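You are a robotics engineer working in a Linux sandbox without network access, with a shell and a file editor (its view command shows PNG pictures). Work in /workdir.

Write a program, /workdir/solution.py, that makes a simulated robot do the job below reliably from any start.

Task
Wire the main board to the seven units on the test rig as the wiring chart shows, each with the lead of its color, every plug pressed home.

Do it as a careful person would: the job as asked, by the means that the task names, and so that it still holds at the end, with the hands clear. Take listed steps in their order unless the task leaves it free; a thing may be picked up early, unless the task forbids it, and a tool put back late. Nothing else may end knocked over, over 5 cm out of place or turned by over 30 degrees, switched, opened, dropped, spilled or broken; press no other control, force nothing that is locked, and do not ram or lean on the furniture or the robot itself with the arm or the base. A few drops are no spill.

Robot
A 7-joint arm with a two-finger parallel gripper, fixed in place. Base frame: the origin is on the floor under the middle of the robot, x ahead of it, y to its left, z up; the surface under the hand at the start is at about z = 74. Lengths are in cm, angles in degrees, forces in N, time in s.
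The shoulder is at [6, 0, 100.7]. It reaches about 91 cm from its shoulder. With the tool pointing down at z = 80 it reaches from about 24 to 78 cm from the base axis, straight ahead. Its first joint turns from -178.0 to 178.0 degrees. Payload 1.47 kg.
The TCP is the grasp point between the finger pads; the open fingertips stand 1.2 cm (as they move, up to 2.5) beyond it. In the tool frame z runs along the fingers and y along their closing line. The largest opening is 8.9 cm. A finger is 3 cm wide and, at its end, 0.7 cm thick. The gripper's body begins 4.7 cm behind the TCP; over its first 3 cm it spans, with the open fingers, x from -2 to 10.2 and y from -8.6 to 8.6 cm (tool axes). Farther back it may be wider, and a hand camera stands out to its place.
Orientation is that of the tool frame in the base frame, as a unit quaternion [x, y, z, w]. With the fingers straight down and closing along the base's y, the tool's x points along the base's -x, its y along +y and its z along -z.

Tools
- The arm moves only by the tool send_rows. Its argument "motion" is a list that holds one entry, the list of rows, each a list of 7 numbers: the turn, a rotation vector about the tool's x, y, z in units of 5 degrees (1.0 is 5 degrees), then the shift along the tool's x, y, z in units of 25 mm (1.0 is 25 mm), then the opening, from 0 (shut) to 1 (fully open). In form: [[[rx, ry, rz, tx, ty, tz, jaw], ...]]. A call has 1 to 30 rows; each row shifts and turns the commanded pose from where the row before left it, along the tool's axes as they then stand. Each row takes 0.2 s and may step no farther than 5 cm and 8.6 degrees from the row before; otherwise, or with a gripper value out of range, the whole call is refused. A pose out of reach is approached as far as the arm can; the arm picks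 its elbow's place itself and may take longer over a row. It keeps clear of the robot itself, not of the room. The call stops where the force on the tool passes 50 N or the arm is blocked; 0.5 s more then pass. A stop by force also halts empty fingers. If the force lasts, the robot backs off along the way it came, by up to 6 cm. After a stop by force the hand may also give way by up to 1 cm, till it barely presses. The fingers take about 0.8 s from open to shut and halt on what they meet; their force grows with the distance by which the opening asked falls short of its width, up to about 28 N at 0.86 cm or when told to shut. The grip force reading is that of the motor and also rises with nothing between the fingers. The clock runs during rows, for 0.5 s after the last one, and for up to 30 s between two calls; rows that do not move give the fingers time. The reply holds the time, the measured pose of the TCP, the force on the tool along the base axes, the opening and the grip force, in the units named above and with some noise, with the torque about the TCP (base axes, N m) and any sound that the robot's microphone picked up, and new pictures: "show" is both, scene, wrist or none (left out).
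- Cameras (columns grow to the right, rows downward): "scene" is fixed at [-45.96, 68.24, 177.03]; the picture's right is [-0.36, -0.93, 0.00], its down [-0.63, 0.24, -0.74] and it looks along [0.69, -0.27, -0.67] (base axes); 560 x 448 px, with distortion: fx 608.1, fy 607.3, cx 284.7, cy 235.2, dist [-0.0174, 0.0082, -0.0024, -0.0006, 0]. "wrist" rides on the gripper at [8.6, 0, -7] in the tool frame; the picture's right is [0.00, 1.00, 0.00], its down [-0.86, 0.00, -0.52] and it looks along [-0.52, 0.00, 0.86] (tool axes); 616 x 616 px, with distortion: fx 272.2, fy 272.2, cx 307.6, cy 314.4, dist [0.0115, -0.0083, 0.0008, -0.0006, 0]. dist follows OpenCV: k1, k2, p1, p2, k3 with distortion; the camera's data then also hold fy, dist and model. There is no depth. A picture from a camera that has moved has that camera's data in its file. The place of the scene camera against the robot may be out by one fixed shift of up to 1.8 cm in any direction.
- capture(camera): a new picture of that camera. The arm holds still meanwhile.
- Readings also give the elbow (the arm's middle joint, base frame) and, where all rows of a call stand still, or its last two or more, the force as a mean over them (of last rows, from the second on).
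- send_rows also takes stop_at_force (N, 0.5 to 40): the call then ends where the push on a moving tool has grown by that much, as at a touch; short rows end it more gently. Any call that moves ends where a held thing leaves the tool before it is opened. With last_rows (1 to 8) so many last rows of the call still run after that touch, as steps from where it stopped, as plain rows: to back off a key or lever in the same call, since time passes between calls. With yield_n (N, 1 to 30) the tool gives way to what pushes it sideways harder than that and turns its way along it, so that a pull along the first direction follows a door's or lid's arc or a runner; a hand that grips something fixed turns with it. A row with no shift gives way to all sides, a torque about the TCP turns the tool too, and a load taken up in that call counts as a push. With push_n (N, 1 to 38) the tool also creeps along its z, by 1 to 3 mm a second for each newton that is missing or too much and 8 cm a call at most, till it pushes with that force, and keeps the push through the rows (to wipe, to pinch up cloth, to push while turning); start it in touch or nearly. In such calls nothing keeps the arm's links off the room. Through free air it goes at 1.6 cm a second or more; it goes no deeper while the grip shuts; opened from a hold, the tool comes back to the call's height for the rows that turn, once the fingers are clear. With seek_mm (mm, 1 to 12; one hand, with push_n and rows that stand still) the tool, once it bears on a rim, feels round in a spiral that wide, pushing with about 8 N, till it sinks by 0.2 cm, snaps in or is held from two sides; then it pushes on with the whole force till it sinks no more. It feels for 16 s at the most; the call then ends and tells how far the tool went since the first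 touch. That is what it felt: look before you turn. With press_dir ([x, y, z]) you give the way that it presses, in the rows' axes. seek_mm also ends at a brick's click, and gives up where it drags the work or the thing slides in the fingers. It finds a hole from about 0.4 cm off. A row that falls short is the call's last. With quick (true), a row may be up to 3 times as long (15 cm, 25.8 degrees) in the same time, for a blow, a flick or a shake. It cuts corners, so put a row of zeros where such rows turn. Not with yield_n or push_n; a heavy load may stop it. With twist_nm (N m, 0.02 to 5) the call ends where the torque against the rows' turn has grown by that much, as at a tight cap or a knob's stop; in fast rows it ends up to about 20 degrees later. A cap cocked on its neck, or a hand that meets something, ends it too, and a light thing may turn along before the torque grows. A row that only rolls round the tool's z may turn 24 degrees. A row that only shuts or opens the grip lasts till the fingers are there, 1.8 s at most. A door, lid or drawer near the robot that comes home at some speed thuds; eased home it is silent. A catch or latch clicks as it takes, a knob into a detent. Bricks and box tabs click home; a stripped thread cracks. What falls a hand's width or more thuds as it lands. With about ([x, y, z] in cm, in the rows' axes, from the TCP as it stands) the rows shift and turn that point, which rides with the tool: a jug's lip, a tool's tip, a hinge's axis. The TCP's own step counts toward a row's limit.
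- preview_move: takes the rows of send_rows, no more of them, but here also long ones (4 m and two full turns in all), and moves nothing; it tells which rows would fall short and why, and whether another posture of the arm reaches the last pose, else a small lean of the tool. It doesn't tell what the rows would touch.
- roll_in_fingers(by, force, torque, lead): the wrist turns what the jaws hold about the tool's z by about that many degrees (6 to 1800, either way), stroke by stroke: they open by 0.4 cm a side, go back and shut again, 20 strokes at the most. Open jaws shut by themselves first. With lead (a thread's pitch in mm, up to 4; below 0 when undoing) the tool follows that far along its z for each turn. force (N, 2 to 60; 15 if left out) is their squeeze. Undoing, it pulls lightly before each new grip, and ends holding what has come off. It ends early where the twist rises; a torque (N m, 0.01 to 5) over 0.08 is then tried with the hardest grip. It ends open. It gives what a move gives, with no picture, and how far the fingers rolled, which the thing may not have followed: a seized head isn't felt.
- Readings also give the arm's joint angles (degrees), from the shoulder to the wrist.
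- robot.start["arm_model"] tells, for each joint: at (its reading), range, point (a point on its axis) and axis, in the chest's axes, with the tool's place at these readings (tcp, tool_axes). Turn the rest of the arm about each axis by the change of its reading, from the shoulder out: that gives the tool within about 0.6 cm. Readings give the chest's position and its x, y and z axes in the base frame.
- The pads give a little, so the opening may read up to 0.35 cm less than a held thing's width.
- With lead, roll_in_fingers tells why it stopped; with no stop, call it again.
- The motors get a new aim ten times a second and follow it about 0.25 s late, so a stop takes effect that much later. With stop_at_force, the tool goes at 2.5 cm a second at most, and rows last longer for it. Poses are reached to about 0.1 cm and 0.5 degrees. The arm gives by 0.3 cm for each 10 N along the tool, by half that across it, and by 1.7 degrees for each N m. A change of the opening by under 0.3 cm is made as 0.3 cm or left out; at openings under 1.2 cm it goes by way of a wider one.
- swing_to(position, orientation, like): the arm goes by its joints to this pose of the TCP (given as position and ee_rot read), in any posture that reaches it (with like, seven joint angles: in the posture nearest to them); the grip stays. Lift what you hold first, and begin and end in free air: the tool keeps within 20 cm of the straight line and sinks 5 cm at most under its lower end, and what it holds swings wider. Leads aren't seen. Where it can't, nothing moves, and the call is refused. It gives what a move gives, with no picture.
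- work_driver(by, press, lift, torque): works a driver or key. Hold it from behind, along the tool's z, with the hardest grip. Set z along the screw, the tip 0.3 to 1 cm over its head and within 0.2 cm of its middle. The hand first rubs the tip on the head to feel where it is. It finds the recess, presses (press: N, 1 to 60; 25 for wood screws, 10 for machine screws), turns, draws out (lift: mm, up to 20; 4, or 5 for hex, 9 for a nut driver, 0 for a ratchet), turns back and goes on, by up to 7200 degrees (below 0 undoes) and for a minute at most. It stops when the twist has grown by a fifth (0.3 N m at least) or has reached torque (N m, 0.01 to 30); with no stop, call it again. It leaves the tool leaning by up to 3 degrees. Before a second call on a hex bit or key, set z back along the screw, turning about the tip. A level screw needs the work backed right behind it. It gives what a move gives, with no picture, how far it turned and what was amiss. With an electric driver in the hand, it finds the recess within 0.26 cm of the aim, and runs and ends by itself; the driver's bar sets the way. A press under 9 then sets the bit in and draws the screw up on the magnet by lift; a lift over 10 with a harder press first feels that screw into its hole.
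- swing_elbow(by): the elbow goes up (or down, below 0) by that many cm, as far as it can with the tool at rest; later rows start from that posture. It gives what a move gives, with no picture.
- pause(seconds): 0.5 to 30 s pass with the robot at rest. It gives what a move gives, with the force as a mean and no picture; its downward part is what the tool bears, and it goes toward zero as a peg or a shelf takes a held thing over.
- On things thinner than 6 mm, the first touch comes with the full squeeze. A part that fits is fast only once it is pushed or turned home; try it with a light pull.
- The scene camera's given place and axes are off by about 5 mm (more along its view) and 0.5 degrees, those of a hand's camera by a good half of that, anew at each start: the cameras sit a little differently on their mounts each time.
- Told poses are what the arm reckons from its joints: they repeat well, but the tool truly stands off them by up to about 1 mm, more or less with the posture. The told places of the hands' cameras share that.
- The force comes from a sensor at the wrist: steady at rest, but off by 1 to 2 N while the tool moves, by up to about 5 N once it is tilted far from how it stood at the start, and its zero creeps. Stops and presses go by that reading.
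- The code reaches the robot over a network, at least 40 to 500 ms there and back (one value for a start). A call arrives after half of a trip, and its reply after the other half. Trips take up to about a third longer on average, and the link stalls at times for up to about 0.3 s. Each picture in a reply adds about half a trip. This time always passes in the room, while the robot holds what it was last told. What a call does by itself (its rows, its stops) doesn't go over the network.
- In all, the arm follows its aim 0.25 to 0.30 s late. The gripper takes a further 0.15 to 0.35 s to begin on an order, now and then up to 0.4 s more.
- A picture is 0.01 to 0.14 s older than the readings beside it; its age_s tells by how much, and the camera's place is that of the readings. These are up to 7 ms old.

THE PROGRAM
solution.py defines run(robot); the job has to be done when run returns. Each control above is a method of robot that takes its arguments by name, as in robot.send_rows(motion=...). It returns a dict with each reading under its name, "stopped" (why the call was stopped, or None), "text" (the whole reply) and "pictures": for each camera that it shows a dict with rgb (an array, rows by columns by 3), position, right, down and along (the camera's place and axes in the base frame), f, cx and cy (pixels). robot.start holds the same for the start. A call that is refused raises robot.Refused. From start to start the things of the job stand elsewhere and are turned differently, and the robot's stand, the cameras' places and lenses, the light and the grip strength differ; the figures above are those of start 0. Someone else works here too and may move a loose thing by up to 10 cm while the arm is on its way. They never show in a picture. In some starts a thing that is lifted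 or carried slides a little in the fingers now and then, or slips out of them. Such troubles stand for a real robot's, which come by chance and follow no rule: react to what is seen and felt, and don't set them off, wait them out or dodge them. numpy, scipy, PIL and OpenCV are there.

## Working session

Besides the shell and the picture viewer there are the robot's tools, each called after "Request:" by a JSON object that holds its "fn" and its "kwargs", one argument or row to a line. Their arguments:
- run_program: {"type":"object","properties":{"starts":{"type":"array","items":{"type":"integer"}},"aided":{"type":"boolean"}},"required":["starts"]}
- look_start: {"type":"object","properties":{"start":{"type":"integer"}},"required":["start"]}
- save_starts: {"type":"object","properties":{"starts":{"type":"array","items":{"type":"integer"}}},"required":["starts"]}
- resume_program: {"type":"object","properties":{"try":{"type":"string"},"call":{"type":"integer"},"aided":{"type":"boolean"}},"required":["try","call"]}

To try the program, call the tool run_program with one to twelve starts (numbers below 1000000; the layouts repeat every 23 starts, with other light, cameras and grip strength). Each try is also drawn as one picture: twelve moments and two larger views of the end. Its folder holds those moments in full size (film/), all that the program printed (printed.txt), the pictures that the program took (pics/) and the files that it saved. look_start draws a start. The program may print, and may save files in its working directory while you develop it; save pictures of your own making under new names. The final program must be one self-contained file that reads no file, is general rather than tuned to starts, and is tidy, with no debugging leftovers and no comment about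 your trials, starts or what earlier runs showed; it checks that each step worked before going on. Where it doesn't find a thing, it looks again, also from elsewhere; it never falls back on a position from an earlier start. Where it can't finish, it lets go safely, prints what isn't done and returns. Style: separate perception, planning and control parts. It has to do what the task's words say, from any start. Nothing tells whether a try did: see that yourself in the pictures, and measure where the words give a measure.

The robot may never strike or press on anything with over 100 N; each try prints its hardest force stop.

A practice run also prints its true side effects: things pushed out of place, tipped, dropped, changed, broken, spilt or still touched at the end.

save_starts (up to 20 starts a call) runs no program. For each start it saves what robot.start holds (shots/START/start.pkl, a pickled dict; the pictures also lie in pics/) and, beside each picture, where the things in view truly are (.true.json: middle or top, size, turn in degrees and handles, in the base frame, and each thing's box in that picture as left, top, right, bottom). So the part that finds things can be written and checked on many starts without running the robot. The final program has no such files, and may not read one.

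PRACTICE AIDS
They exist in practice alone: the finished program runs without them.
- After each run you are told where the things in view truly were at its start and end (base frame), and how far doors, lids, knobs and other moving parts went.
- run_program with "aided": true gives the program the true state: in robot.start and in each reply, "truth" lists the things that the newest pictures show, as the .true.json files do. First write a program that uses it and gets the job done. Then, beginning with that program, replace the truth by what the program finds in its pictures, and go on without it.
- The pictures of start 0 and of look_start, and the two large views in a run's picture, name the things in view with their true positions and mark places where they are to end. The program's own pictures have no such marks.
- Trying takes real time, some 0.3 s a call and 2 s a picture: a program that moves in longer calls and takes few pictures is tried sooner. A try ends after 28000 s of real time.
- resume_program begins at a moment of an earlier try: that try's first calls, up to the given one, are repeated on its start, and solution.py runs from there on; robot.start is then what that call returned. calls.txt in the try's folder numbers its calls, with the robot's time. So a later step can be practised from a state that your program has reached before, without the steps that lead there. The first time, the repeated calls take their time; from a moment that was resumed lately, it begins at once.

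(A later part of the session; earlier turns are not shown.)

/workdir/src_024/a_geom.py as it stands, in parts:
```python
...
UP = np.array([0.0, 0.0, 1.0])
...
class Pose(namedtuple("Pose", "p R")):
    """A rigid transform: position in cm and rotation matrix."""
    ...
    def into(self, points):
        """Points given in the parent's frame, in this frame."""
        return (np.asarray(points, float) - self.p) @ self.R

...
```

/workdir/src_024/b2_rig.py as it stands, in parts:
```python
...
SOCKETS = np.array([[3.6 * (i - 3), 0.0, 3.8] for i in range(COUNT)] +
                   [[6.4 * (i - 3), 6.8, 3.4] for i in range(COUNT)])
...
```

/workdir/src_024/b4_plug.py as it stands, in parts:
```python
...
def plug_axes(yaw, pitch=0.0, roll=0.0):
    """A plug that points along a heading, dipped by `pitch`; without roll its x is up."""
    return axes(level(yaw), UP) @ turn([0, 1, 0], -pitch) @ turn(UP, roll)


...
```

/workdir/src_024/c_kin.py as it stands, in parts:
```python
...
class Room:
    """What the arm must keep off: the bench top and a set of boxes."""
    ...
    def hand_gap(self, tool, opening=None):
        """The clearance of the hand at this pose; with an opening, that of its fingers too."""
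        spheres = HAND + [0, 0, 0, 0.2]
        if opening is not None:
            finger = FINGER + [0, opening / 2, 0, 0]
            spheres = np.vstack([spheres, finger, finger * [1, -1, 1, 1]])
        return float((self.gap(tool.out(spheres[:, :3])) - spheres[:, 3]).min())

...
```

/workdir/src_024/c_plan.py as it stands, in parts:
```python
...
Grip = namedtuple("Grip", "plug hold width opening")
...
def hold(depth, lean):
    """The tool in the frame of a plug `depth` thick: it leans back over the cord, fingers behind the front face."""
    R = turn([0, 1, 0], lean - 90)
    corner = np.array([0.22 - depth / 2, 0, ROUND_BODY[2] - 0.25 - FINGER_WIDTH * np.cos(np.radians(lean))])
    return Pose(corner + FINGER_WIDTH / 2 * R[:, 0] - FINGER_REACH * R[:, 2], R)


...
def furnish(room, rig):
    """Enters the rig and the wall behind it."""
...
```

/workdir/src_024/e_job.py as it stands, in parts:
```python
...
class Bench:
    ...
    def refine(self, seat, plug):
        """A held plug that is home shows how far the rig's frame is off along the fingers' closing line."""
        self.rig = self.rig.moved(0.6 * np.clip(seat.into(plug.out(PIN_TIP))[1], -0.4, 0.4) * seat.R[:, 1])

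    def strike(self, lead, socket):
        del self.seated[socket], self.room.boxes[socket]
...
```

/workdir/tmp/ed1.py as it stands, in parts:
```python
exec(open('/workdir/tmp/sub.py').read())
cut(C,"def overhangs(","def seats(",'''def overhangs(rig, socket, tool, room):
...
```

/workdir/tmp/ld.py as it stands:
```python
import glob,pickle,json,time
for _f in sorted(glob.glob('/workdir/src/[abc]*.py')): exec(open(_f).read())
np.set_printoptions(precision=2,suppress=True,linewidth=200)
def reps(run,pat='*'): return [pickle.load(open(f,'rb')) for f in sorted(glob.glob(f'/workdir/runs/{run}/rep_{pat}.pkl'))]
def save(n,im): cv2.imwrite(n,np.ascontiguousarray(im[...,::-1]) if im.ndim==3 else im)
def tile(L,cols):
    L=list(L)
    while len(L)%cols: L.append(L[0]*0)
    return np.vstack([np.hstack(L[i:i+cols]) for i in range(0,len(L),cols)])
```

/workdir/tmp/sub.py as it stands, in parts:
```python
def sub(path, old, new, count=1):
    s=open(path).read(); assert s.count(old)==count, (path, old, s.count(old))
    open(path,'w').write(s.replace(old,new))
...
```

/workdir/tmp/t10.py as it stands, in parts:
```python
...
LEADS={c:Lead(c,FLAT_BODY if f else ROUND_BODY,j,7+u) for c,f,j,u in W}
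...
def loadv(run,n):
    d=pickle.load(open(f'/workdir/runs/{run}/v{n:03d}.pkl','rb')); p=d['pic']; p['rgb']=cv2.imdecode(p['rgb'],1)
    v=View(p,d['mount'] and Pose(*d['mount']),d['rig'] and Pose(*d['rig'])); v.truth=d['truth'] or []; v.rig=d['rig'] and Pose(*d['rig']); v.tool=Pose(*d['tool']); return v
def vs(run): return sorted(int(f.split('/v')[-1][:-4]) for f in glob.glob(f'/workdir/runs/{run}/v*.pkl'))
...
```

```bash
cd /workdir && sed -n 261,566p src/e_job.py; cat tmp/dev.py
```

```text
            if on_rig(self.bench.rig, grip.plug.p):
                return grip
            if seen is None:
                raise Setback(f"the {lead.colour} plug is not where it was")
            return grip._replace(plug=seen)

        self.arm.move([(grip.plug @ grip.hold).moved(2.4 * UP)], step=2.0)
        grip = followed()
        if self.arm.feel(grip.plug @ grip.hold, 0.5, 8):
            raise Setback(f"something is in the way of the {lead.colour} plug")
        grip = followed()
        offset = (grip.plug @ grip.hold).inverse() @ self.arm.pose
        if np.linalg.norm(offset.p) > 0.2 or angle_between(offset.R, np.eye(3)) > 6:
            self.arm.move([grip.plug @ grip.hold])
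        self.arm.jaws(0)
        self.confirm(lead, grip, 0.22)
        self.trail = [self.arm.pose]

    def take_seated(self, lead, socket, ways_for):
        """Takes hold of a plug in its socket, in a grip and posture that suit one of the ways."""
        for grip in seated_grips(self.bench.rig, lead, socket, self.bench.room):
            tool, self.arm.opening = grip.plug @ grip.hold, grip.opening
            if any(self.arm.reach([tool.at([0, 0, -6]), tool] + tool_path(grip, way)) for way in ways_for(grip)):
                if self.arm.feel(tool, 0.5, 8):
                    self.draw_back()
                    self.arm.rise()
                    continue
                self.arm.clasp(grip.width)
                return self.confirm(lead, grip, 0.7)
        raise Setback(f"the arm finds no grip on the seated {lead.colour} plug")

    def confirm(self, lead, grip, tolerance):
        """Makes sure that the fingers have shut on the plug as meant."""
        if not -0.17 < self.arm.width - grip.width < tolerance:
            raise Setback(f"the fingers did not close squarely on the {lead.colour} plug")
        self.grip = squared(grip, self.arm.pose)

    def carry(self, ways):
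        """Takes the held plug along a way that the arm can follow, to just over its end, and returns that end."""
        ways = list(ways)
        for reserve, way in itertools.product((0.0, -1.5), ways):
            path = tool_path(self.grip, way)
            if self.arm.can_follow(path, reserve):
                poses = subdivide(self.arm.pose, path[:len(way) - 1], 2.2, 7.0)
                hanging = max((count for count, pose in enumerate(poses, 1)
                               if (pose @ self.grip.hold.inverse()).p[2] > BENCH_Z + HANG_HEIGHT - 0.5), default=0)
                try:
                    if hanging:
                        self.arm.move(poses[:hanging])
                        self.arm.wait(SWAY_TIME)
                    self.arm.move(poses[hanging:])
                finally:
                    if self.trail:
                        self.trail += poses[:np.argmin([apart(pose, self.arm.pose) for pose in poses]) + 1]
                if not self.holding():
                    raise Setback("the plug slipped from the fingers")
                return way[-1]
        raise Setback("the arm finds no way on with the plug")

    def holding(self):
        return self.grip is not None and self.arm.width > self.grip.width - 0.25

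    def peck(self, seat, tool):
        """Tries the held plug's pin on the socket till it sinks in; tells whether it snapped home."""
        tip, clear = self.grip.hold.into(PIN_TIP), UP * (self.arm.pose.p[2] - tool.p[2])
        rocks = rocking(seat, self.grip, self.bench.room)
        for offset in pecks():
            aim = tool.moved(seat.R[:, :2] @ offset)
            self.arm.move([self.arm.pose.moved(UP * (aim.p + clear - self.arm.pose.p)), aim.moved(clear)])
            heard = len(self.arm.sounds)
            sunk = self.arm.press(tip, aim.out(tip), seat.R[:, 0], rocks)
            if "snap" in self.arm.sounds[heard:] or (sunk > 0.3 and self.holding()):
                return "snap" in self.arm.sounds[heard:]
            if not self.holding():
                break
        raise Setback("the plug did not go into its socket")

    def insert(self, seat):
        """Puts the held plug into its socket, till it is heard to snap home.

        One that is in but not home is drawn out again, and its pin sweeps away any cord that lies under it."""
        arm, tool, room = self.arm, pressing_pose(seat, self.grip), in_detail(self.bench.room, self.bench.rig)
        over = tool.moved(UP * (PIN_LENGTH + 1.0))
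        for again in (False, True, True):
            if again:
                arm.move([arm.pose.moved(UP * (over.p - arm.pose.p)), over], step=0.4)
            else:
                arm.move([*winding(seat, self.grip, room, np.linspace(8.0, 2.0, 21)), over], step=2.5)
            arm.feel(tool.moved(UP * 0.3), 0.16, 3)
            touch = max(arm.pose.p[2] - tool.p[2], PIN_LENGTH - 0.1)
            arm.move([tool.moved(UP * (touch + 0.3))])
            if again:
                arm.move([*winding(seat, self.grip, room, touch + np.r_[np.full(9, 0.22), np.linspace(0.5, 1.5, 8)]),
                          tool.moved(UP * (touch + 0.3))], step=1.0)
            if self.peck(seat, tool):
                return
        raise Setback("the plug did not go home")

    def let_go(self):
        """Leaves a plug that stands upright."""
        self.arm.jaws(self.arm.width + 0.8)
        self.grip, self.trail = None, []
        self.draw_back()
        self.arm.rise()

    def among_cords(self):
        tool = self.arm.pose
        return bool(self.bench.seated) and on_rig(self.bench.rig, tool.p) and tool.p[2] < BENCH_Z + 14 and tool.R[2, 2] < -0.6

    def draw_back(self, height=CORD_HEIGHT):
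        """Draws the hand out from among the cords. Where it catches on one, it eases off and steps aside."""
        arm = self.arm
        arm.move([arm.pose.at([0, 0, -4])], step=1.5)
        lowest = arm.pose.p[2]
        for side, roll in ESCAPES:
            if not arm.feel(withdrawal(arm.pose, height)[0], 0.3, 3.5):
                break
            aside = self.bench.rig.R @ level(side)
            arm.move([arm.pose.at([0, 0, np.clip(arm.pose.p[2] - lowest, 0.5, 3)])], step=1.0)
            if arm.feel(arm.pose.moved(4 * aside).turned(UP, roll), 0.3, 3.5):
                arm.move([arm.pose.moved(-0.8 * aside)])

    def set_down(self, tool):
        """Lowers the held plug onto the bench, lets go and lifts the hand."""
        self.arm.feel(tool, 0.5, 4)
        self.arm.jaws(self.arm.width + 1.6)
        self.grip, self.trail = None, []
        self.arm.move([self.arm.pose.moved(3 * UP), raised(self.arm.pose.moved(3 * UP))], step=3.0)

    def recover(self):
        """After a setback: a held plug goes back where it came from, and the hand goes up."""
        with contextlib.suppress(Setback):
            if self.holding() and self.trail:
                if len(self.trail) > 1:
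                    self.arm.move([self.arm.pose.moved(2 * UP)], step=1.0)
                    if self.among_cords():
                        self.draw_back(min(CORD_HEIGHT, self.trail[-1].p[2] - BENCH_Z))
                    self.arm.move(self.trail[:0:-1])
                return self.set_down(self.trail[0])
        with contextlib.suppress(Setback):
            if self.holding() and self.arm.pose.p[2] > BENCH_Z + 10:
                self.arm.feel(Pose(above(self.arm.pose.p, 3), self.arm.pose.R), 0.5, 4)
        with contextlib.suppress(Setback):
            if self.arm.opening < self.arm.width:
                self.arm.jaws(max(self.arm.width + 1.0, 2.4))
            self.grip, self.trail = None, []
            self.arm.move([self.arm.pose.moved(1.5 * UP)], step=1.0)
            if self.among_cords():
                self.draw_back()
            self.arm.rise()


class Job:
    """Surveys the rig and connects the leads one by one."""

    def __init__(self, robot):
        self.start_views = [View(picture) for picture in robot.start["pictures"].values()]
        self.room = Room()
        self.arm = Arm(robot, self.room)
        self.bench = Bench(self.arm, self.room)
        self.hand = Hand(self.arm, self.bench)

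    def plug_in(self, lead, socket, ways_for):
        grip = self.hand.grip
        if grip.width > 1.5 and self.arm.width > grip.width + 0.08:
            raise Setback(f"the flat {lead.colour} plug sits askew in the fingers")
        seat = self.hand.carry(ways_for(grip))
        self.hand.insert(seat)
        self.bench.refine(seat, self.arm.pose @ grip.hold.inverse())
        self.bench.enter(lead, socket, seat)
        self.hand.let_go()

    def lay_down(self, lead, ways_for):
        """Lays the held plug down in front of the rig, from where it is easy to take."""
        record, end = self.bench.records[lead.colour], self.hand.carry(ways_for(self.hand.grip))
        self.hand.set_down(end @ self.hand.grip.hold)
        record.plugs, record.handled, record.laid = [Sighting(end, False)], end.p, record.laid + 1

    def connect_board(self, lead):
        """Plugs a loose lead into the board, or lays it out first where neither plug can go there directly."""
        bench, record = self.bench, self.bench.records[lead.colour]
        if record.tries or not record.plugs:
            bench.search(lead)

        def lifted(grip):
            return hoist(bench.rig, grip.plug, bench.tail(lead, grip.plug))

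        def to_board(grip):
            return ways_to_board(bench.rig, lead, grip, lifted(grip), self.room, record.laid < 2)

        def to_bench(grip):
            return ways_to_bench(bench.rig, lead, grip, lifted(grip))

        def drawback(plug):
            """A cord keeps a curl behind the plug that it has hung from, so that plug should not become its tail."""
            return -plug.R[:, 2] @ plug.p if record.handled is None else np.linalg.norm(plug.p - record.handled)

        plugs = sorted(record.plugs, key=lambda plug: (plug.crowded, (-1) ** (record.tries // 2) * drawback(plug.pose)))
        options = [(plug, to_plug_in(plug.pose, record.stuck), to_board) for plug in plugs
                   if (plug.crowded and not record.laid) == (record.stuck % 3 == 2)]
        options += [(plug, to_carry(plug.crowded), to_bench) for plug in plugs]
        for plug, manner, ways_for in options:
            if any(self.hand.plans(lead, plug.pose, manner, ways_for)):
                if self.hand.take(lead, bench.loose_plug(lead, plug.pose), manner, ways_for):
                    return self.plug_in(lead, lead.board, to_board) if ways_for is to_board else self.lay_down(lead, to_bench)
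        raise Setback(f"no plug of the {lead.colour} lead can be taken")

    def connect_other_end(self, lead, anchor):
        """Takes a half-connected lead's free plug to its socket, or else to a better place, or else starts over."""
        bench, record = self.bench, self.bench.records[lead.colour]
        socket = lead.board + lead.unit - anchor

        def across(grip):
            return ways_across(bench.rig, lead, grip, anchor, socket, self.room, record.laid < 3)

        def aside(grip):
            return ways_aside(bench.rig, lead, grip, anchor)

        plug = bench.free_plug(lead) if record.tries % 10 < 9 else None
        if plug is not None:
            if record.stuck % 3 < 2 and self.hand.take(lead, plug, to_plug_in(plug, record.stuck), across):
                return self.plug_in(lead, socket, across)
            if self.hand.take(lead, plug, to_carry(record.tries % 2), aside):
                return self.lay_down(lead, aside)
        if record.stuck < 2 and record.tries < 9:
            raise Setback(f"the free {lead.colour} plug cannot be taken")
        self.start_over(lead, anchor)

    def start_over(self, lead, socket):
        """Pulls a half-connected lead out again and lays it out in front of the rig."""
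        def to_bench(grip):
            return ways_to_bench(self.bench.rig, lead, grip, hoist(self.bench.rig, grip.plug, grip.plug.p))

        self.hand.take_seated(lead, socket, to_bench)
        self.bench.strike(lead, socket)
        self.bench.pops += 1
        self.lay_down(lead, to_bench)

    def next_lead(self):
        """A half-connected lead comes first. The hand needs free sockets on the outer side of a flat plug, so these
        go next, from the middle of the board's row to one end and then to the other. The round ones fill the row up."""
        bench = self.bench

        def order(lead):
            record, offset = bench.records[lead.colour], lead.board - COUNT // 2
            in_front = any(abs(bench.rig.into(plug.pose.p)[0]) < 17 for plug in record.plugs)
            hindered = record.buried > 0.25 or all(plug.crowded for plug in record.plugs)
            flat = lead.body is FLAT_BODY
            return (not bench.ends(lead), record.tries // 6, not flat, flat and offset < 0,
                    abs(offset) if flat else 0 if in_front else 1 + abs(offset) + 0.8 * hindered)

        return min((lead for lead in self.unfinished() if bench.records[lead.colour].steps < MOST_STEPS),
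                   key=order, default=None)

    def unfinished(self):
        return [lead for lead in self.bench.leads if len(self.bench.ends(lead)) < 2]

    @contextlib.contextmanager
    def attempt(self, subject):
        """Runs a step; after a setback the hand lets go safely."""
        try:
            yield
        except (Setback, np.linalg.LinAlgError) as setback:
            print(f"{subject}: {setback}")
            self.hand.recover()

    def connect_all(self):
        bench, stale = self.bench, set(SIDES)
        while (lead := self.next_lead()) is not None:
            record, ends = bench.records[lead.colour], bench.ends(lead)
            if stale and not ends:
                with self.attempt("bench"):
                    bench.scan(stale.pop())
                continue
            places = [bench.rig.into(plug.pose.p)[0] for plug in record.plugs] if not ends else []
            stale |= {side for side in SIDES if any(abs(along - side[0]) < 18 for along in places)}
            laid = record.laid
            with self.attempt(f"{lead.colour} lead"):
                self.connect_other_end(lead, ends[0]) if ends else self.connect_board(lead)
            record.steps += 1
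            if ends == bench.ends(lead):
                record.tries += 1
                record.stuck = record.stuck + 1 if record.laid == laid else 0
            if bench.unexplained_pops() > 0:
                with self.attempt("check"):
                    bench.check()

    def work(self):
        for aside in (0, 5, -5, 9):
            with self.attempt("rig"):
                self.bench.survey(self.start_views if aside in (0, 5) else [], aside)
                break
        else:
            return print("Not done: no lead is connected.")
        for _ in range(3):
            self.connect_all()
            with self.attempt("check"):
                self.bench.check()
                if self.next_lead() is None:
                    break
        for lead in self.unfinished():
            print(f"Not done: the {lead.colour} lead from J{lead.board + 1}.")


def run(robot):
    Job(robot).work()


# ---- practice instrumentation (never part of the final file)
import pickle as _pk, time as _time
np.set_printoptions(precision=2,suppress=True,linewidth=220)
_S=dict(t=0,truth=[],job=None,n=0,call=0,press=None)
def _ypr(R):
    z=R[:,2]; y=heading(z); p=-np.degrees(np.arcsin(z[2])); r=heading((plug_axes(y,p).T@R)[:,0]); return np.array([y,p,r]).round(0)
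def _pl(P):
    r=_S['job'].bench.rig; P=r.inverse()@P; return f'{P.p.round(1)} {_ypr(P.R)}'
def _log(*a):
    s=f"[{_S['call']} {_S['t']:.0f}s] "+' '.join(str(x) for x in a)
    open('log.txt','a').write(s+'\n')
def _truth(colour,P):
    c=[t for t in _S['truth'] if t['name']==colour+' plug']
    if not c: return ''
    t=min(c,key=lambda t:np.linalg.norm(t['centre']-P.p)); y=_ypr(P.R)
    return f"| err {P.into(t['centre'])} dpitch {90-t['tilt']-y[1]:.0f}"
_CAP=2400
class _Over(BaseException): pass
class _Rob:
    def __init__(s,r): s.r=r; s.start=r.start; s.Refused=r.Refused
    def __getattr__(s,n):
        def f(**k):
            if n=='preview_move':
                rep=s.r.preview_move(**k)
                if 'short' in rep['text']: _log('  preview',rep['text'][:150])
                return rep
            _S['call']+=1
            if _S['t']>_CAP: raise _Over()
            try: rep=getattr(s.r,n)(**k)
            except s.r.Refused as e:
                _log('REFUSED',n,str(e)[:150],np.round(k.get('like',[]))); _S['call']-=1; raise
            _S['t']=rep.get('time',_S['t']); _S['last']=rep
            if rep.get('truth') is not None and rep.get('pictures'): _S['truth']=rep['truth']
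            if n=='capture':
                _S['n']+=1; p=dict(rep['pictures'][k['camera']]); p['rgb']=cv2.imencode('.png',p['rgb'])[1]
                j=_S['job']; b=j.bench; _pk.dump(dict(pic=p,truth=rep.get('truth'),mount=b.mount and tuple(b.mount),rig=b.rig and tuple(b.rig),tool=tuple(j.arm.pose),
                    seated={k:tuple(v) for k,v in b.seated.items()},grip=j.hand.grip and (tuple(j.hand.grip.hold),j.hand.grip.width)),open(f"v{_S['call']:03d}.pkl",'wb'))
            elif n=='swing_to':
                off=np.abs(np.array(rep['joint angles'])-k['like']).max().round()
                if off>12 or rep.get('stopped'): _log('  swing',np.round(k['like']),'off',off,rep.get('stopped'))
            if _S['press'] is not None and 'mean force' in rep: _S['press'].append((rep['position'][2],rep['mean force'][2],(rep.get('heard') or '')+('r%+.0f'%(5*k['motion'][0][0][1]) if abs(k['motion'][0][0][1])>.01 else '')))
            elif 'out of reach' in rep['text']: _log('  SHORT',rep['text'].split('out of reach')[1][30:170])
            elif (rep.get('stopped') and 'stop_at_force' not in k) or rep.get('heard'):
                _log('  >',(rep.get('stopped') or '')[:110],'heard',rep.get('heard'),'F',rep.get('ft_force'),'w',rep.get('width'))
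            return rep
        return f
def _wrap(cls,name,pre=None,post=None):
    g=getattr(cls,name)
    def f(self,*a,**k):
        if pre: pre(self,*a,**k)
        try: r=g(self,*a,**k)
        except Setback as e:
            if _S['press']: _log('   press',' '.join(f'{z-_S["press"][0][0]:.2f}/{f-_S["press"][0][1]:.0f}{h}' for z,f,h in _S['press'][1:-1])); _S['press']=None; _S['job'].bench.look()
            _S['press']=None
            if not getattr(e,'_l',0): e._l=1; _log('SETBACK',name,str(e)[:200],'w',_S['job'].arm.width,'q',_S['job'].arm.q.round())
            raise
        if post: post(self,r,*a,**k)
        return r
    setattr(cls,name,f)
def _gr(g): return f'lean {np.degrees(np.arctan2(g.hold.R[2,2],-g.hold.R[0,2])):.0f} w {g.width:.1f} open {g.opening:.1f} tipx {g.hold.out([-1.5,0,FINGER_REACH])[0]:.2f}'
def _inhand(self):
    if 'truth' in _S['last'] or _LOOK: self.bench.look(); return _truth(_S['lead'].colour,self.arm.pose@self.grip.hold.inverse())
    return ''
_LOOK=True
def _pressed(s,r,tip,aim,*a,**k):
    P=_S['press']; _S['press']=None; z0=aim[2]-(s.pose.R@tip)[2]; _log('   press',' '.join(f'{z-z0:.2f}/{f-P[0][1]:.0f}{h}' for z,f,h in P[1:-1]))
    if not any('snap' in h for _,_,h in P) and (r>0.3 or _S.get('miss',0)<_S['call']-60): _S['miss']=_S['call']; _S['job'].bench.look()
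_wrap(Bench,'survey',post=lambda s,r,*a:_log('rig',s.rig.p,round(heading(s.rig.R[:,0]),1),'mount',s.mount.p,np.degrees(rotvec(s.mount.R)),'grip',_S['last'].get('gripper_force'),''.join(f'{l.colour[0]}{l.unit-7}{"f" if l.body is FLAT_BODY else ""} ' for l in s.leads)))
_wrap(Bench,'scan',post=lambda s,r,spot:_log('scan',spot,' '.join(l.colour+':'+''.join('(%.0f,%.0f%s)'%(*s.rig.into(p.pose.p)[:2],'c'*int(p.crowded)) for p in s.records[l.colour].plugs)+(f'b{s.records[l.colour].buried:.1f}' if s.records[l.colour].buried>.05 else '') for l in s.loose() if any(np.linalg.norm(s.rig.into(p.pose.p)[:2]-spot)<30 for p in s.records[l.colour].plugs))))
_wrap(Bench,'inspect',post=lambda s,r,lead,*a:_log('  inspect',lead.colour,*((_pl(r),f'h {hover(lead,r):.1f}',_truth(lead.colour,r)) if r else ('NONE',s.rig.into(a[0]).round()))))
_wrap(Bench,'search'); _wrap(Bench,'check',pre=lambda s:_S.update(fits=[]),post=lambda s,r:_log('check',' '.join(_S['fits']),'| out',[k for k in range(14) if k not in s.seated]))
_fs=presence
def presence(views,lead,k,seat,mouths):
    q=_fs(views,lead,k,seat,mouths)
    t=[t for t in _S['truth'] if t['name']==lead.colour+' plug' and np.linalg.norm(t['centre']-seat.p)<1.5]
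    _S['fits'].append(f"{lead.colour[:2]}{'JU'[k//7]} {q:.1f}"+(f"({t[0]['centre'][2]-74-SOCKETS[k,2]-1.2+1e-6:.1f})" if t else '')); return q
_wrap(Hand,'take',post=lambda s,r,*a:r or _log('  no grip'))
_wrap(Hand,'take_seated',post=lambda s,r,lead,k,w:_log('  took seated',lead.colour,k,_gr(s.grip),'side',round(attitude(s.bench.rig.inverse()@s.grip.plug)[0]),'width',s.arm.width))
_wrap(Arm,'feel',post=lambda s,r,g,st,f:r and (f>5 or f==3.5) and _log('  FELT' if f>5 else '  HOOK',_S['job'].bench.rig.into(s.pose.p).round(1),(s.pose.p-g.p),_S['job'].bench.rig.R.T@_S['last']['ft_force']))
_wrap(Arm,'clasp',pre=lambda s,w:_S.update(p0=s.pose),post=lambda s,r,w:_log('  clasp moved',_S['p0'].into(s.pose.p),np.degrees(rotvec(_S['p0'].R.T@s.pose.R)).round(1),_S['last']['ft_force']))
_wrap(Hand,'grasp',post=lambda s,r,lead,g:_log('  grasped',_gr(s.grip),'width',s.arm.width,'N',_S['last'].get('gripper_force'),_truth(lead.colour,s.grip.plug)))
_wrap(Hand,'carry',post=lambda s,r,w:_log('  carried side',round(attitude(s.bench.rig.inverse()@r)[0]),'w',s.arm.width,_inhand(s)))
_wrap(Arm,'press',pre=lambda *a,**k:_S.update(press=[]),post=_pressed)
_wrap(Hand,'peck',pre=lambda s,*a:s.bench.look(),post=lambda s,r,seat,t:_log('  HOME' if r else '  IN','off',seat.into((s.arm.pose@s.grip.hold.inverse()).out([0,0,2.1]))-[0,0,2.1]))
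for _n in ('connect_board','connect_other_end','start_over','lay_down'): _wrap(Job,_n,pre=lambda s,lead,*a,_n=_n:(_S.update(lead=lead),_log('==',_n,lead.colour)))
def run(robot):
    job=Job(_Rob(robot)); _S['job']=job; t=_time.process_time()
    try: job.work()
    except _Over: print('time cap')
    finally:
        _log('end',sorted(job.bench.seated),'sounds',job.arm.sounds,'cpu',round(_time.process_time()-t)); print('seated',len(job.bench.seated),'time',_S['t'])
```

```bash
cd /workdir && ls runs | tail -15; for s in 48 51; do echo == $s; grep -n -B3 -A1 "no grip" runs/024_start$s/log.txt | cut -c1-200 | head -50; done; cat tmp/fake.py | head -80; cat tmp/t10.py
```

```text
023_start25
023_start32
023_start34
024_start46
024_start47
024_start48
024_start49
024_start50
024_start51
024_start52
024_start53
024_start54
024_start55
024_start56
024_start57
== 48
10-[49 102s] == connect_board white
11-[51 106s] scan (0, -10) blue:(-30,-6)(-32,22) yellow:(27,14)(24,-14) white:(15,-12)(-13,-13)
12-[56 116s]   inspect white [-13.1 -13.5   0.8] [-176.   14.    0.] h 0.0 | err [-0.1   0.07 -0.13] dpitch -3
13:[56 116s]   no grip
14-[63 131s]   inspect white [ 15.3 -12.3   0.5] [ 2. -0.  0.] h 0.0 | err [ 0.   -0.08  0.06] dpitch 0
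--
31-[180 357s]   HOME off [ 0.01 -0.05 -0.01]
32-[184 367s] == connect_other_end green
33-[190 377s]   inspect green [ -8.8 -12.3   0.9] [-108.   17.   -0.] h 0.0 
34:[190 377s]   no grip
35-[199 395s]   grasped lean 20 w 1.8 open 3.4 tipx -0.97 width 1.8 N 27.8 
--
37-[201 398s]   carried side 243 w 1.8 
38-[204 404s] == connect_other_end green
39-[209 409s]   inspect green [  0.2 -14.    0.7] [-66.   7.   0.] h 0.0 
40:[209 409s]   no grip
41-[217 427s]   grasped lean 20 w 1.8 open 3.4 tipx -0.42 width 1.85 N 27.9 
--
43-[219 431s]   carried side -63 w 1.8 
44-[222 436s] == connect_other_end green
45-[228 445s]   inspect green [ 13.6 -13.9   0.5] [-25.  -0.   0.] h 0.0 
46:[228 445s]   no grip
47-[237 461s]   grasped lean 20 w 1.8 open 3.4 tipx -0.40 width 1.8 N 27.6 
--
49-[239 466s]   carried side 243 w 1.85 
50-[242 472s] == connect_other_end green
51-[248 481s]   inspect green [ -0.1 -14.6   0.8] [-72.  10.   0.] h 0.0 
52:[248 481s]   no grip
53-[256 493s]   grasped lean 20 w 1.8 open 3.4 tipx -0.52 width 1.8 N 28.3 
--
55-[258 497s]   carried side -63 w 1.8 
56-[261 502s] == connect_other_end green
57-[267 512s]   inspect green [ 13.6 -13.9   0.5] [-25.  -0.   0.] h 0.0 
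58:[267 512s]   no grip
59-[276 526s]   grasped lean 20 w 1.8 open 3.4 tipx -0.38 width 1.8 N 27.9 
--
62-[277 529s] SETBACK carry the arm was stopped: stopped in row 9: the held thing left the tool; the commanded pose is now the measured one w 0.0 q [  78.   48. -100.  152.   42.   56.   89.]
63-[279 531s] == connect_other_end green
64-[285 542s]   inspect green [ 10.9 -14.4   0.7] [-33.   7.  -0.] h 0.0 
65:[285 542s]   no grip
66-[294 559s]   grasped lean 20 w 1.8 open 3.4 tipx -0.40 width 1.8 N 27.2 
--
68-[296 564s]   carried side 243 w 1.8 
69-[299 570s] == connect_other_end green
70-[305 580s]   inspect green [ -0.2 -14.8   0.8] [-73.  10.   0.] h 0.0 
71:[305 580s]   no grip
72-[314 596s]   grasped lean 20 w 1.8 open 3.4 tipx -0.83 width 1.8 N 27.7 
--
74-[316 599s]   carried side -63 w 1.8 
75-[319 605s] == connect_other_end green
== 51
9-[56 112s]   HOME off [ 0.06 -0.09 -0.07]
10-[61 124s] == connect_other_end white
11-[67 135s]   inspect white [-12.8 -13.1   0.8] [-108.   14.   -0.] h 0.0 | err [ 0.   -0.09 -0.12] dpitch 0
12:[67 135s]   no grip
13-[73 151s]   grasped lean 20 w 1.8 open 3.4 tipx -0.88 width 1.8 N 27.1 | err [ 0.01 -0.11 -0.09] dpitch 0
--
15-[75 154s]   carried side 243 w 1.8 | err [-0.11 -0.   -0.08] dpitch 0
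16-[78 161s] == connect_other_end white
17-[83 171s]   inspect white [ -3.5 -13.9   0.7] [-63.   8.   0.] h 0.0 | err [ 0.02 -0.19 -0.07] dpitch 0
18:[83 171s]   no grip
19-[89 191s]   grasped lean 20 w 1.8 open 3.4 tipx -0.45 width 1.8 N 28.1 | err [ 0.03 -0.17 -0.02] dpitch 0
--
21-[91 194s]   carried side -63 w 1.8 | err [-0.08  0.    0.1 ] dpitch 0
22-[94 200s] == connect_other_end white
23-[100 207s]   inspect white [  9.9 -13.8   0.7] [-22.   6.   0.] h 0.0 | err [-0.   -0.15  0.12] dpitch 0
24:[100 207s]   no grip
25-[109 247s]   grasped lean 20 w 1.8 open 3.4 tipx -0.66 width 1.8 N 27.8 | err [-0.   -0.15  0.12] dpitch 0
--
27-[111 252s]   carried side 243 w 1.8 | err [ 0.06 -0.02  0.17] dpitch 0
28-[114 258s] == connect_other_end white
29-[119 264s]   inspect white [ -3.6 -14.2   0.7] [-68.   8.  -0.] h 0.0 | err [-0.06 -0.11 -0.03] dpitch -1
30:[119 264s]   no grip
31-[125 292s]   grasped lean 20 w 1.8 open 3.4 tipx -0.37 width 1.8 N 27.7 | err [-0.06 -0.04 -0.02] dpitch -1
--
33-[127 296s]   carried side -63 w 1.8 | err [-0.   -0.06 -0.04] dpitch 0
34-[130 302s] == connect_other_end white
35-[134 307s]   inspect white [ 10.1 -13.7   0.7] [-22.   6.  -0.] h 0.0 | err [-0.02 -0.13  0.06] dpitch 0
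36:[134 307s]   no grip
37-[140 328s]   grasped lean 20 w 1.8 open 3.4 tipx -0.76 width 1.8 N 27.5 | err [-0.01 -0.14  0.15] dpitch 0
--
39-[142 333s]   carried side 243 w 1.8 | err [-0.04 -0.04  0.05] dpitch 0
40-[145 340s] == connect_other_end white
41-[150 346s]   inspect white [ -3.6 -14.7   0.7] [-70.   7.   0.] h 0.0 | err [-0.04 -0.11 -0.  ] dpitch 0
42:[150 346s]   no grip
43-[156 373s]   grasped lean 20 w 1.8 open 3.4 tipx -0.52 width 1.8 N 28.1 | err [-0.04 -0.1   0.01] dpitch 0
--
45-[158 376s]   carried side -63 w 1.8 | err [-0.04 -0.07 -0.06] dpitch 0
46-[161 382s] == connect_other_end white
47-[165 386s]   inspect white [ 10.  -13.7   0.7] [-23.   8.  -0.] h 0.0 | err [-0.05 -0.12  0.06] dpitch -1
48:[165 386s]   no grip
49-[171 404s]   grasped lean 20 w 1.8 open 3.4 tipx -0.82 width 1.8 N 27.7 | err [-0.05 -0.07  0.08] dpitch -1
--
51-[173 409s]   carried side 243 w 1.8 | err [ 0.01 -0.04  0.01] dpitch -1
52-[176 415s] == connect_other_end white
53-[180 420s]   inspect white [ -3.8 -14.7   0.7] [-72.   8.  -0.] h 0.0 | err [ 0.02 -0.11 -0.08] dpitch 0
54:[180 420s]   no grip
55-[186 441s]   grasped lean 20 w 1.8 open 3.4 tipx -0.49 width 1.8 N 28.5 | err [ 0.03 -0.09 -0.02] dpitch 0
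--
57-[188 445s]   carried side -63 w 1.8 | err [-0.02  0.06 -0.05] dpitch -2
58-[191 451s] == connect_other_end white
import sys,glob,pickle,json,time
for _f in sorted(glob.glob('/workdir/src/[a-e]*.py')): exec(open(_f).read())
np.set_printoptions(precision=1,suppress=True,linewidth=220)
W=[('blue',0,0,1),('red',0,1,0),('purple',1,2,4),('yellow',0,3,3),('white',1,4,2),('green',1,5,6),('orange',0,6,5)]
LEADS=[Lead(c,FLAT_BODY if f else ROUND_BODY,j,7+u) for c,f,j,u in W]
class Fake:
    class Refused(Exception): pass
    def __init__(s,st): s.start=st; s.k=Kinematics(st); s.q=np.array(st['joint angles']); s.t=0; s.w=8.9; s.nsw=0; s.maxq4=0
    def pose(s): p,R=s.k.forward(s.q[None])[:2]; return Pose(p[0],R[0])
    def rep(s):
        P=s.pose(); return {'position':P.p,'ee_rot':Rotation.from_matrix(P.R).as_quat(),'joint angles':s.q,'ft_force':np.zeros(3),'width':s.w,'stopped':None,'heard':'snap','text':''}
    def pause(s,seconds): s.t+=seconds; return s.rep()
    def preview_move(s,motion): return {'text':''}
    def send_rows(s,motion,**k):
        P=s.pose()
        for r in motion[0]:
            P=P@Pose(np.array(r[3:6])*2.5,from_rotvec(np.radians(np.array(r[:3])*5))); s.q=s.k.inverse(P,s.q[None],4)[0][0]; s.t+=.2
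        s.t+=.8; s.w=max(r[6]*8.9,s.grip); return s.rep()
    def swing_to(s,position,orientation,like):
        s.t+=1.3+np.abs(s.q-like).max()/55; s.q=np.array(like); s.nsw+=1; s.maxq4=max(s.maxq4,like[3]); return s.rep()
def layout(k,rng):
    st=pickle.load(open(f'/workdir/shots/{k}/start.pkl','rb')); v=View(st['pictures']['scene']); rig,_=locate_board(v); ch,sc=locate_chart(v,rig)
    t=json.load(open(glob.glob(f'/workdir/shots/{k}/pics/*scene*.true.json')[0])); t=t if isinstance(t,list) else t.get('things',t)
    loose={}
    for l in LEADS:
        P=[np.array(x['centre']) for x in t if x['name']==l.colour+' plug']
        if len(P)<2:
            u=-rng.uniform(28,48); v0=rng.uniform(-17,2); P=[rig.out([u,v0,.7]),rig.out([u+rng.normal(0,3),v0+28.4,.7])]
        loose[l.colour]=[Pose(a,plug_axes(heading(a-b)+rng.normal(0,6))) for a,b in (P,P[::-1])]
    return st,rig,ch,loose
def survey(s,*a):
    s.rig=T[1]; furnish(s.room,s.rig); put_chart(s.room,T[2],3.0)
    s.view([0, 3, 3.7], 24, tilt=-12); s.view([0, 22, 13], 36, tilt=-35); [s.view([0, 3, 3.7], 22, side, 25) for side in (0, -90)]
    put_chart(s.room,T[2],.3); s.leads=LEADS
    for c,P in T[3].items(): s.records[c].plugs=[Sighting(p,False) for p in P]
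def scan(s,spot):
    s.view([*spot,0],39,tilt=-18)
    for c,P in T[3].items(): s.records[c].plugs=[Sighting(p,False) for p in P]
def inspect(s,lead,place,side,reach):
    way=s.arm.reach_any(stereo_ways(place,side)); s.arm.move(way[1:])
    if lead.board in s.seated:
        place=s.rig.out(np.r_[s.rig.into(place)[:2],1])
        r=rng; pitch=r.uniform(0,30); P=Pose(place+[r.normal(0,1.5),r.normal(0,1.5),0],plug_axes(heading(place-s.seated[lead.board].p)+r.normal(0,20),pitch,r.uniform(0,180) if pitch>12 else 90*r.integers(2)))
        return P.moved(-UP*hover(lead,P))
    P=min(T[3][lead.colour],key=lambda p:np.linalg.norm(p.p-place)); return P.moved(-UP*hover(lead,P))
Bench.survey,Bench.scan,Bench.inspect=survey,scan,inspect
_shut,_carry=Hand.confirm,Hand.carry
def shut(s,lead,grip,t): f.grip=s.arm.width=grip.width; s.lead=lead; _shut(s,lead,grip,t)
def carry(s,ways):
    e=_carry(s,ways); l=s.lead; grip=s.grip
    if e.p[2]<77: T[3][l.colour]=[e.moved([0,0,-.15]),e.at([0,0,-28]).turned([1,0,0],180).moved([0,0,-.15])]
    out.append(f"{l.colour[:3]}{'B' if l.board in s.bench.seated else 'A' if e.p[2]>77 else 'R'}:{np.degrees(np.arctan2(grip.hold.R[2,2],-grip.hold.R[0,2])):.0f}/{wrap(attitude(s.bench.rig.inverse()@e)[0]):.0f}"); return e
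Hand.confirm,Hand.carry=shut,carry
follow_plug=lambda v,l,p,w:p
Bench.look=lambda s:None
spot_mouths=lambda *a:[]
presence=lambda *a:1
_ts=Hand.take_seated
def ts(s,lead,k,w): _ts(s,lead,k,w); g=s.grip; out.append(f"P{k}:{np.degrees(np.arctan2(g.hold.R[2,2],-g.hold.R[0,2])):.0f}/{wrap(attitude(s.bench.rig.inverse()@g.plug)[0]):.0f}")
Hand.take_seated=ts
_lg=Bench.view
def lg(s,t,d,*a,**k):
    _lg(s,t,d,*a,**k)
    if 'rolls' in k : c=s.rig.inverse()@s.arm.pose; out.append(f"{c.out(CAMERA).round().astype(int)}")
Bench.view=lg
if __name__=='__main__':
  for k in map(int,sys.argv[1:]):
    rng=np.random.default_rng(k); T=layout(k%12,rng); f=Fake(T[0]); f.grip=0; j=Job(f); t=time.time(); out=[]
    try: j.work()
    except Setback as e: print('!!',e)
    print(k,'seated',len(j.bench.seated),f'sim {f.t:.0f} real {time.time()-t:.0f} swings {f.nsw} q4 {f.maxq4:.0f}',' '.join(out),flush=True)
exec(open('/workdir/tmp/ld.py').read())
W=[('blue',0,0,1),('red',0,1,0),('purple',1,2,4),('yellow',0,3,3),('white',1,4,2),('green',1,5,6),('orange',0,6,5)]
LEADS={c:Lead(c,FLAT_BODY if f else ROUND_BODY,j,7+u) for c,f,j,u in W}
def overlay(view,lead,pose,h=2.9,size=240):
    c=view.project(pose.p); s=view.scale(pose.p)*h; k=size/(2*s)
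    M=np.array([[k,0,size/2-k*c[0]],[0,k,size/2-k*c[1]]]); im=cv2.warpAffine(view.rgb,M,(size,size),flags=cv2.INTER_CUBIC)
    C=np.array(list(itertools.product((-1,1),repeat=3))); P=view.project(pose.out(C*lead.body))@M[:,:2].T+M[:,2]
    for i,j in itertools.combinations(range(8),2):
        if abs(C[i]-C[j]).sum()==2: cv2.line(im,tuple(P[i].round().astype(int).tolist()),tuple(P[j].round().astype(int).tolist()),(0,255,255),1)
    P=view.project(pose.out([[0,0,1.2],[0,0,2.2]]))@M[:,:2].T+M[:,2]; cv2.line(im,*[tuple(p.round().astype(int).tolist()) for p in P],(255,0,255),1)
    return im
def ypr(R):
    z=R[:,2]; y=heading(z); p=-np.degrees(np.arcsin(z[2])); r=heading((plug_axes(y,p).T@R)[:,0]); return np.array([y,p,r]).round(1)
def loadv(run,n):
    d=pickle.load(open(f'/workdir/runs/{run}/v{n:03d}.pkl','rb')); p=d['pic']; p['rgb']=cv2.imdecode(p['rgb'],1)
    v=View(p,d['mount'] and Pose(*d['mount']),d['rig'] and Pose(*d['rig'])); v.truth=d['truth'] or []; v.rig=d['rig'] and Pose(*d['rig']); v.tool=Pose(*d['tool']); return v
def vs(run): return sorted(int(f.split('/v')[-1][:-4]) for f in glob.glob(f'/workdir/runs/{run}/v*.pkl'))
def layer_ov(view,lead,pose,size=240):
    import copy; v=copy.copy(view); L=view.layers(lead.colour); v.rgb=(np.dstack([L[...,0],L[...,0],np.maximum(L[...,0],L[...,1])])*255).astype(np.uint8); return overlay(v,lead,pose,size=size)
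```

```bash
cd /workdir && cat tmp/ld.py; cat > tmp/t96.py <<'E'
exec(open('/workdir/tmp/t10.py').read())
for run,a,b in (('024_start48',0,190),('024_start51',0,67),('024_start51',0,180)):
    ns=vs(run); r0=[loadv(run,n).rig for n in ns if n>20][0]; r1=loadv(run,max(n for n in ns if n<=b)).rig
    print(run,'shift',r0.into(r1.p))
    for rigbox,name in ((r0,'stale'),(r1,'fresh')):
        room=Room(); furnish(room,rigbox)
        for c in ('white','green'):
            l=LEADS[c]
            for lean in (68,62,56,50):
                g=Grip(None,hold(1.2,lean),1.8,3.4)
                out=[]
                for side in (0,180):
                    seat=r1@Pose(SOCKETS[l.unit]+UP*1.2,plug_axes(side,90))
                    out.append(min(room.hand_gap(seat@g.hold,1.8+p) for p in (0,.8)))
                print(name,c,lean,np.round(out,2))
E
python tmp/t96.py
```

```text
import glob,pickle,json,time
for _f in sorted(glob.glob('/workdir/src/[abc]*.py')): exec(open(_f).read())
np.set_printoptions(precision=2,suppress=True,linewidth=200)
def reps(run,pat='*'): return [pickle.load(open(f,'rb')) for f in sorted(glob.glob(f'/workdir/runs/{run}/rep_{pat}.pkl'))]
def save(n,im): cv2.imwrite(n,np.ascontiguousarray(im[...,::-1]) if im.ndim==3 else im)
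def tile(L,cols):
    L=list(L)
    while len(L)%cols: L.append(L[0]*0)
    return np.vstack([np.hstack(L[i:i+cols]) for i in range(0,len(L),cols)])
024_start48 shift [-0.02  0.05  0.  ]
stale white 68 [0.05 0.05]
stale white 62 [0.05 0.05]
stale white 56 [0.05 0.05]
stale white 50 [0.05 0.05]
stale green 68 [0.05 0.05]
stale green 62 [0.05 0.05]
stale green 56 [0.05 0.05]
stale green 50 [0.05 0.05]
fresh white 68 [0.1 0.1]
fresh white 62 [0.1 0.1]
fresh white 56 [0.1 0.1]
fresh white 50 [0.1 0.1]
fresh green 68 [0.1 0.1]
fresh green 62 [0.1 0.1]
fresh green 56 [0.1 0.1]
fresh green 50 [0.1 0.1]
024_start51 shift [0.   0.05 0.  ]
stale white 68 [0.05 0.05]
stale white 62 [0.05 0.05]
stale white 56 [0.05 0.05]
stale white 50 [0.05 0.05]
stale green 68 [0.05 0.05]
stale green 62 [0.05 0.05]
stale green 56 [0.05 0.05]
stale green 50 [0.05 0.05]
fresh white 68 [0.1 0.1]
fresh white 62 [0.1 0.1]
fresh white 56 [0.1 0.1]
fresh white 50 [0.1 0.1]
fresh green 68 [0.1 0.1]
fresh green 62 [0.1 0.1]
fresh green 56 [0.1 0.1]
fresh green 50 [0.1 0.1]
024_start51 shift [0.   0.05 0.  ]
stale white 68 [0.05 0.05]
stale white 62 [0.05 0.05]
stale white 56 [0.05 0.05]
stale white 50 [0.05 0.05]
stale green 68 [0.05 0.05]
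stale green 62 [0.05 0.05]
stale green 56 [0.05 0.05]
stale green 50 [0.05 0.05]
fresh white 68 [0.1 0.1]
fresh white 62 [0.1 0.1]
fresh white 56 [0.1 0.1]
fresh white 50 [0.1 0.1]
fresh green 68 [0.1 0.1]
fresh green 62 [0.1 0.1]
fresh green 56 [0.1 0.1]
fresh green 50 [0.1 0.1]
```

```bash
cd /workdir && cat tmp/sub.py; python - <<'E'
exec(open('/workdir/tmp/sub.py').read())
sub(E,"""* seat.R[:, 1])
""","""* seat.R[:, 1])
        furnish(self.room, self.rig)
""")
E
grep -n -A3 "def refine" src/e_job.py; cat tmp/s1.py tmp/t95.py; python tmp/s1.py tmp/a.png 3 0.8 024_start52:16,18,20,23,99,102 2>&1 | tail -3
```

```text
def sub(path, old, new, count=1):
    s=open(path).read(); assert s.count(old)==count, (path, old, s.count(old))
    open(path,'w').write(s.replace(old,new))
def cut(path, first, upto, new=''):
    s=open(path).read(); a=s.index(first); b=s.index(upto,a); open(path,'w').write(s[:a]+new+s[b:])
E='/workdir/src/e_job.py'; D='/workdir/src/d_arm.py'; C='/workdir/src/c_plan.py'; K='/workdir/src/c_kin.py'; B4='/workdir/src/b4_plug.py'
200:    def refine(self, seat, plug):
201-        """A held plug that is home shows how far the rig's frame is off along the fingers' closing line."""
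202-        self.rig = self.rig.moved(0.6 * np.clip(seat.into(plug.out(PIN_TIP))[1], -0.4, 0.4) * seat.R[:, 1])
203-        furnish(self.room, self.rig)
exec(open('/workdir/tmp/t10.py').read())
import sys
out=sys.argv[1]; cols=int(sys.argv[2]); sc=float(sys.argv[3]); L=[]
for a in sys.argv[4:]:
    run,ns=a.split(':')
    for n in ns.split(','):
        V=vs(run); n=int(n); n=V[n] if n<0 else max(k for k in V if k<=n)
        im=cv2.resize(loadv(run,n).rgb[...,::-1].copy(),None,fx=sc,fy=sc,interpolation=cv2.INTER_AREA if sc<1 else cv2.INTER_CUBIC)
        cv2.putText(im,f'{run[-7:]} {n}',(3,14),0,0.5,(0,255,255),1); L.append(im)
while len(L)%cols: L.append(L[0]*0)
cv2.imwrite(out,np.vstack([np.hstack(L[i:i+cols]) for i in range(0,len(L),cols)]))
exec(open('/workdir/tmp/t10.py').read())
import re,sys,colorsys
def hs(c): h,s,v=colorsys.rgb_to_hsv(*c); return f'{h*360:3.0f}/{s:.2f}'
for f in sorted(glob.glob('/workdir/runs/02[124]_start*/log.txt')):
    run=f.split('/')[-2]; V=vs(run); v=loadv(run,V[4]); rig,mount=v.rig,Pose(v.told.inverse().out(v.camera.p),v.told.R.T@v.camera.R)
    top=loadv(run,V[0]); top.camera=top.told@mount
    P=rig.out([[s+np.array([x,y,0]) for x in (-0.9,0.9) for y in (-0.9,0,0.9)] for s in SOCKETS[:7]])
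    w=np.median(top.sample(np.float32(top.rgb),P).reshape(-1,3),0)
    P=rig.out([[[u,vv,0] for u in np.arange(-15,15,2.)] for vv in (-8,-8.5)]); b=np.median(top.sample(np.float32(top.rgb),P).reshape(-1,3),0)
    C=[]
    for n in V[4:40]:
        v=loadv(run,n)
        for t in v.truth:
            if t['name']=='white plug' and t['centre'][2]<75.2 and np.linalg.norm(v.camera.p-t['centre'])<26:
                p=v.project(np.array(t['centre'])).round().astype(int)
                if 5<p[0]<610 and 5<p[1]<400:
                    c=np.median(v.rgb[p[1]-2:p[1]+3,p[0]-2:p[0]+3].reshape(-1,3),0)
                    if c.max()>60: C.append(c)
    C=np.array(C)
    r=lambda c:np.log(c[...,2]/c[...,0])
    print(run[:3],run[9:],'socket',w.round(),hs(w),f'br {r(w):.2f} g {np.log(w[1]**2/w[0]/w[2]):.2f} bench br {r(b):.2f} | plug br',np.percentile(r(C),[0,50,100]).round(2) if len(C) else '',f'g {np.median(np.log(C[:,1]**2/C[:,0]/C[:,2])):.2f}' if len(C) else '')
```

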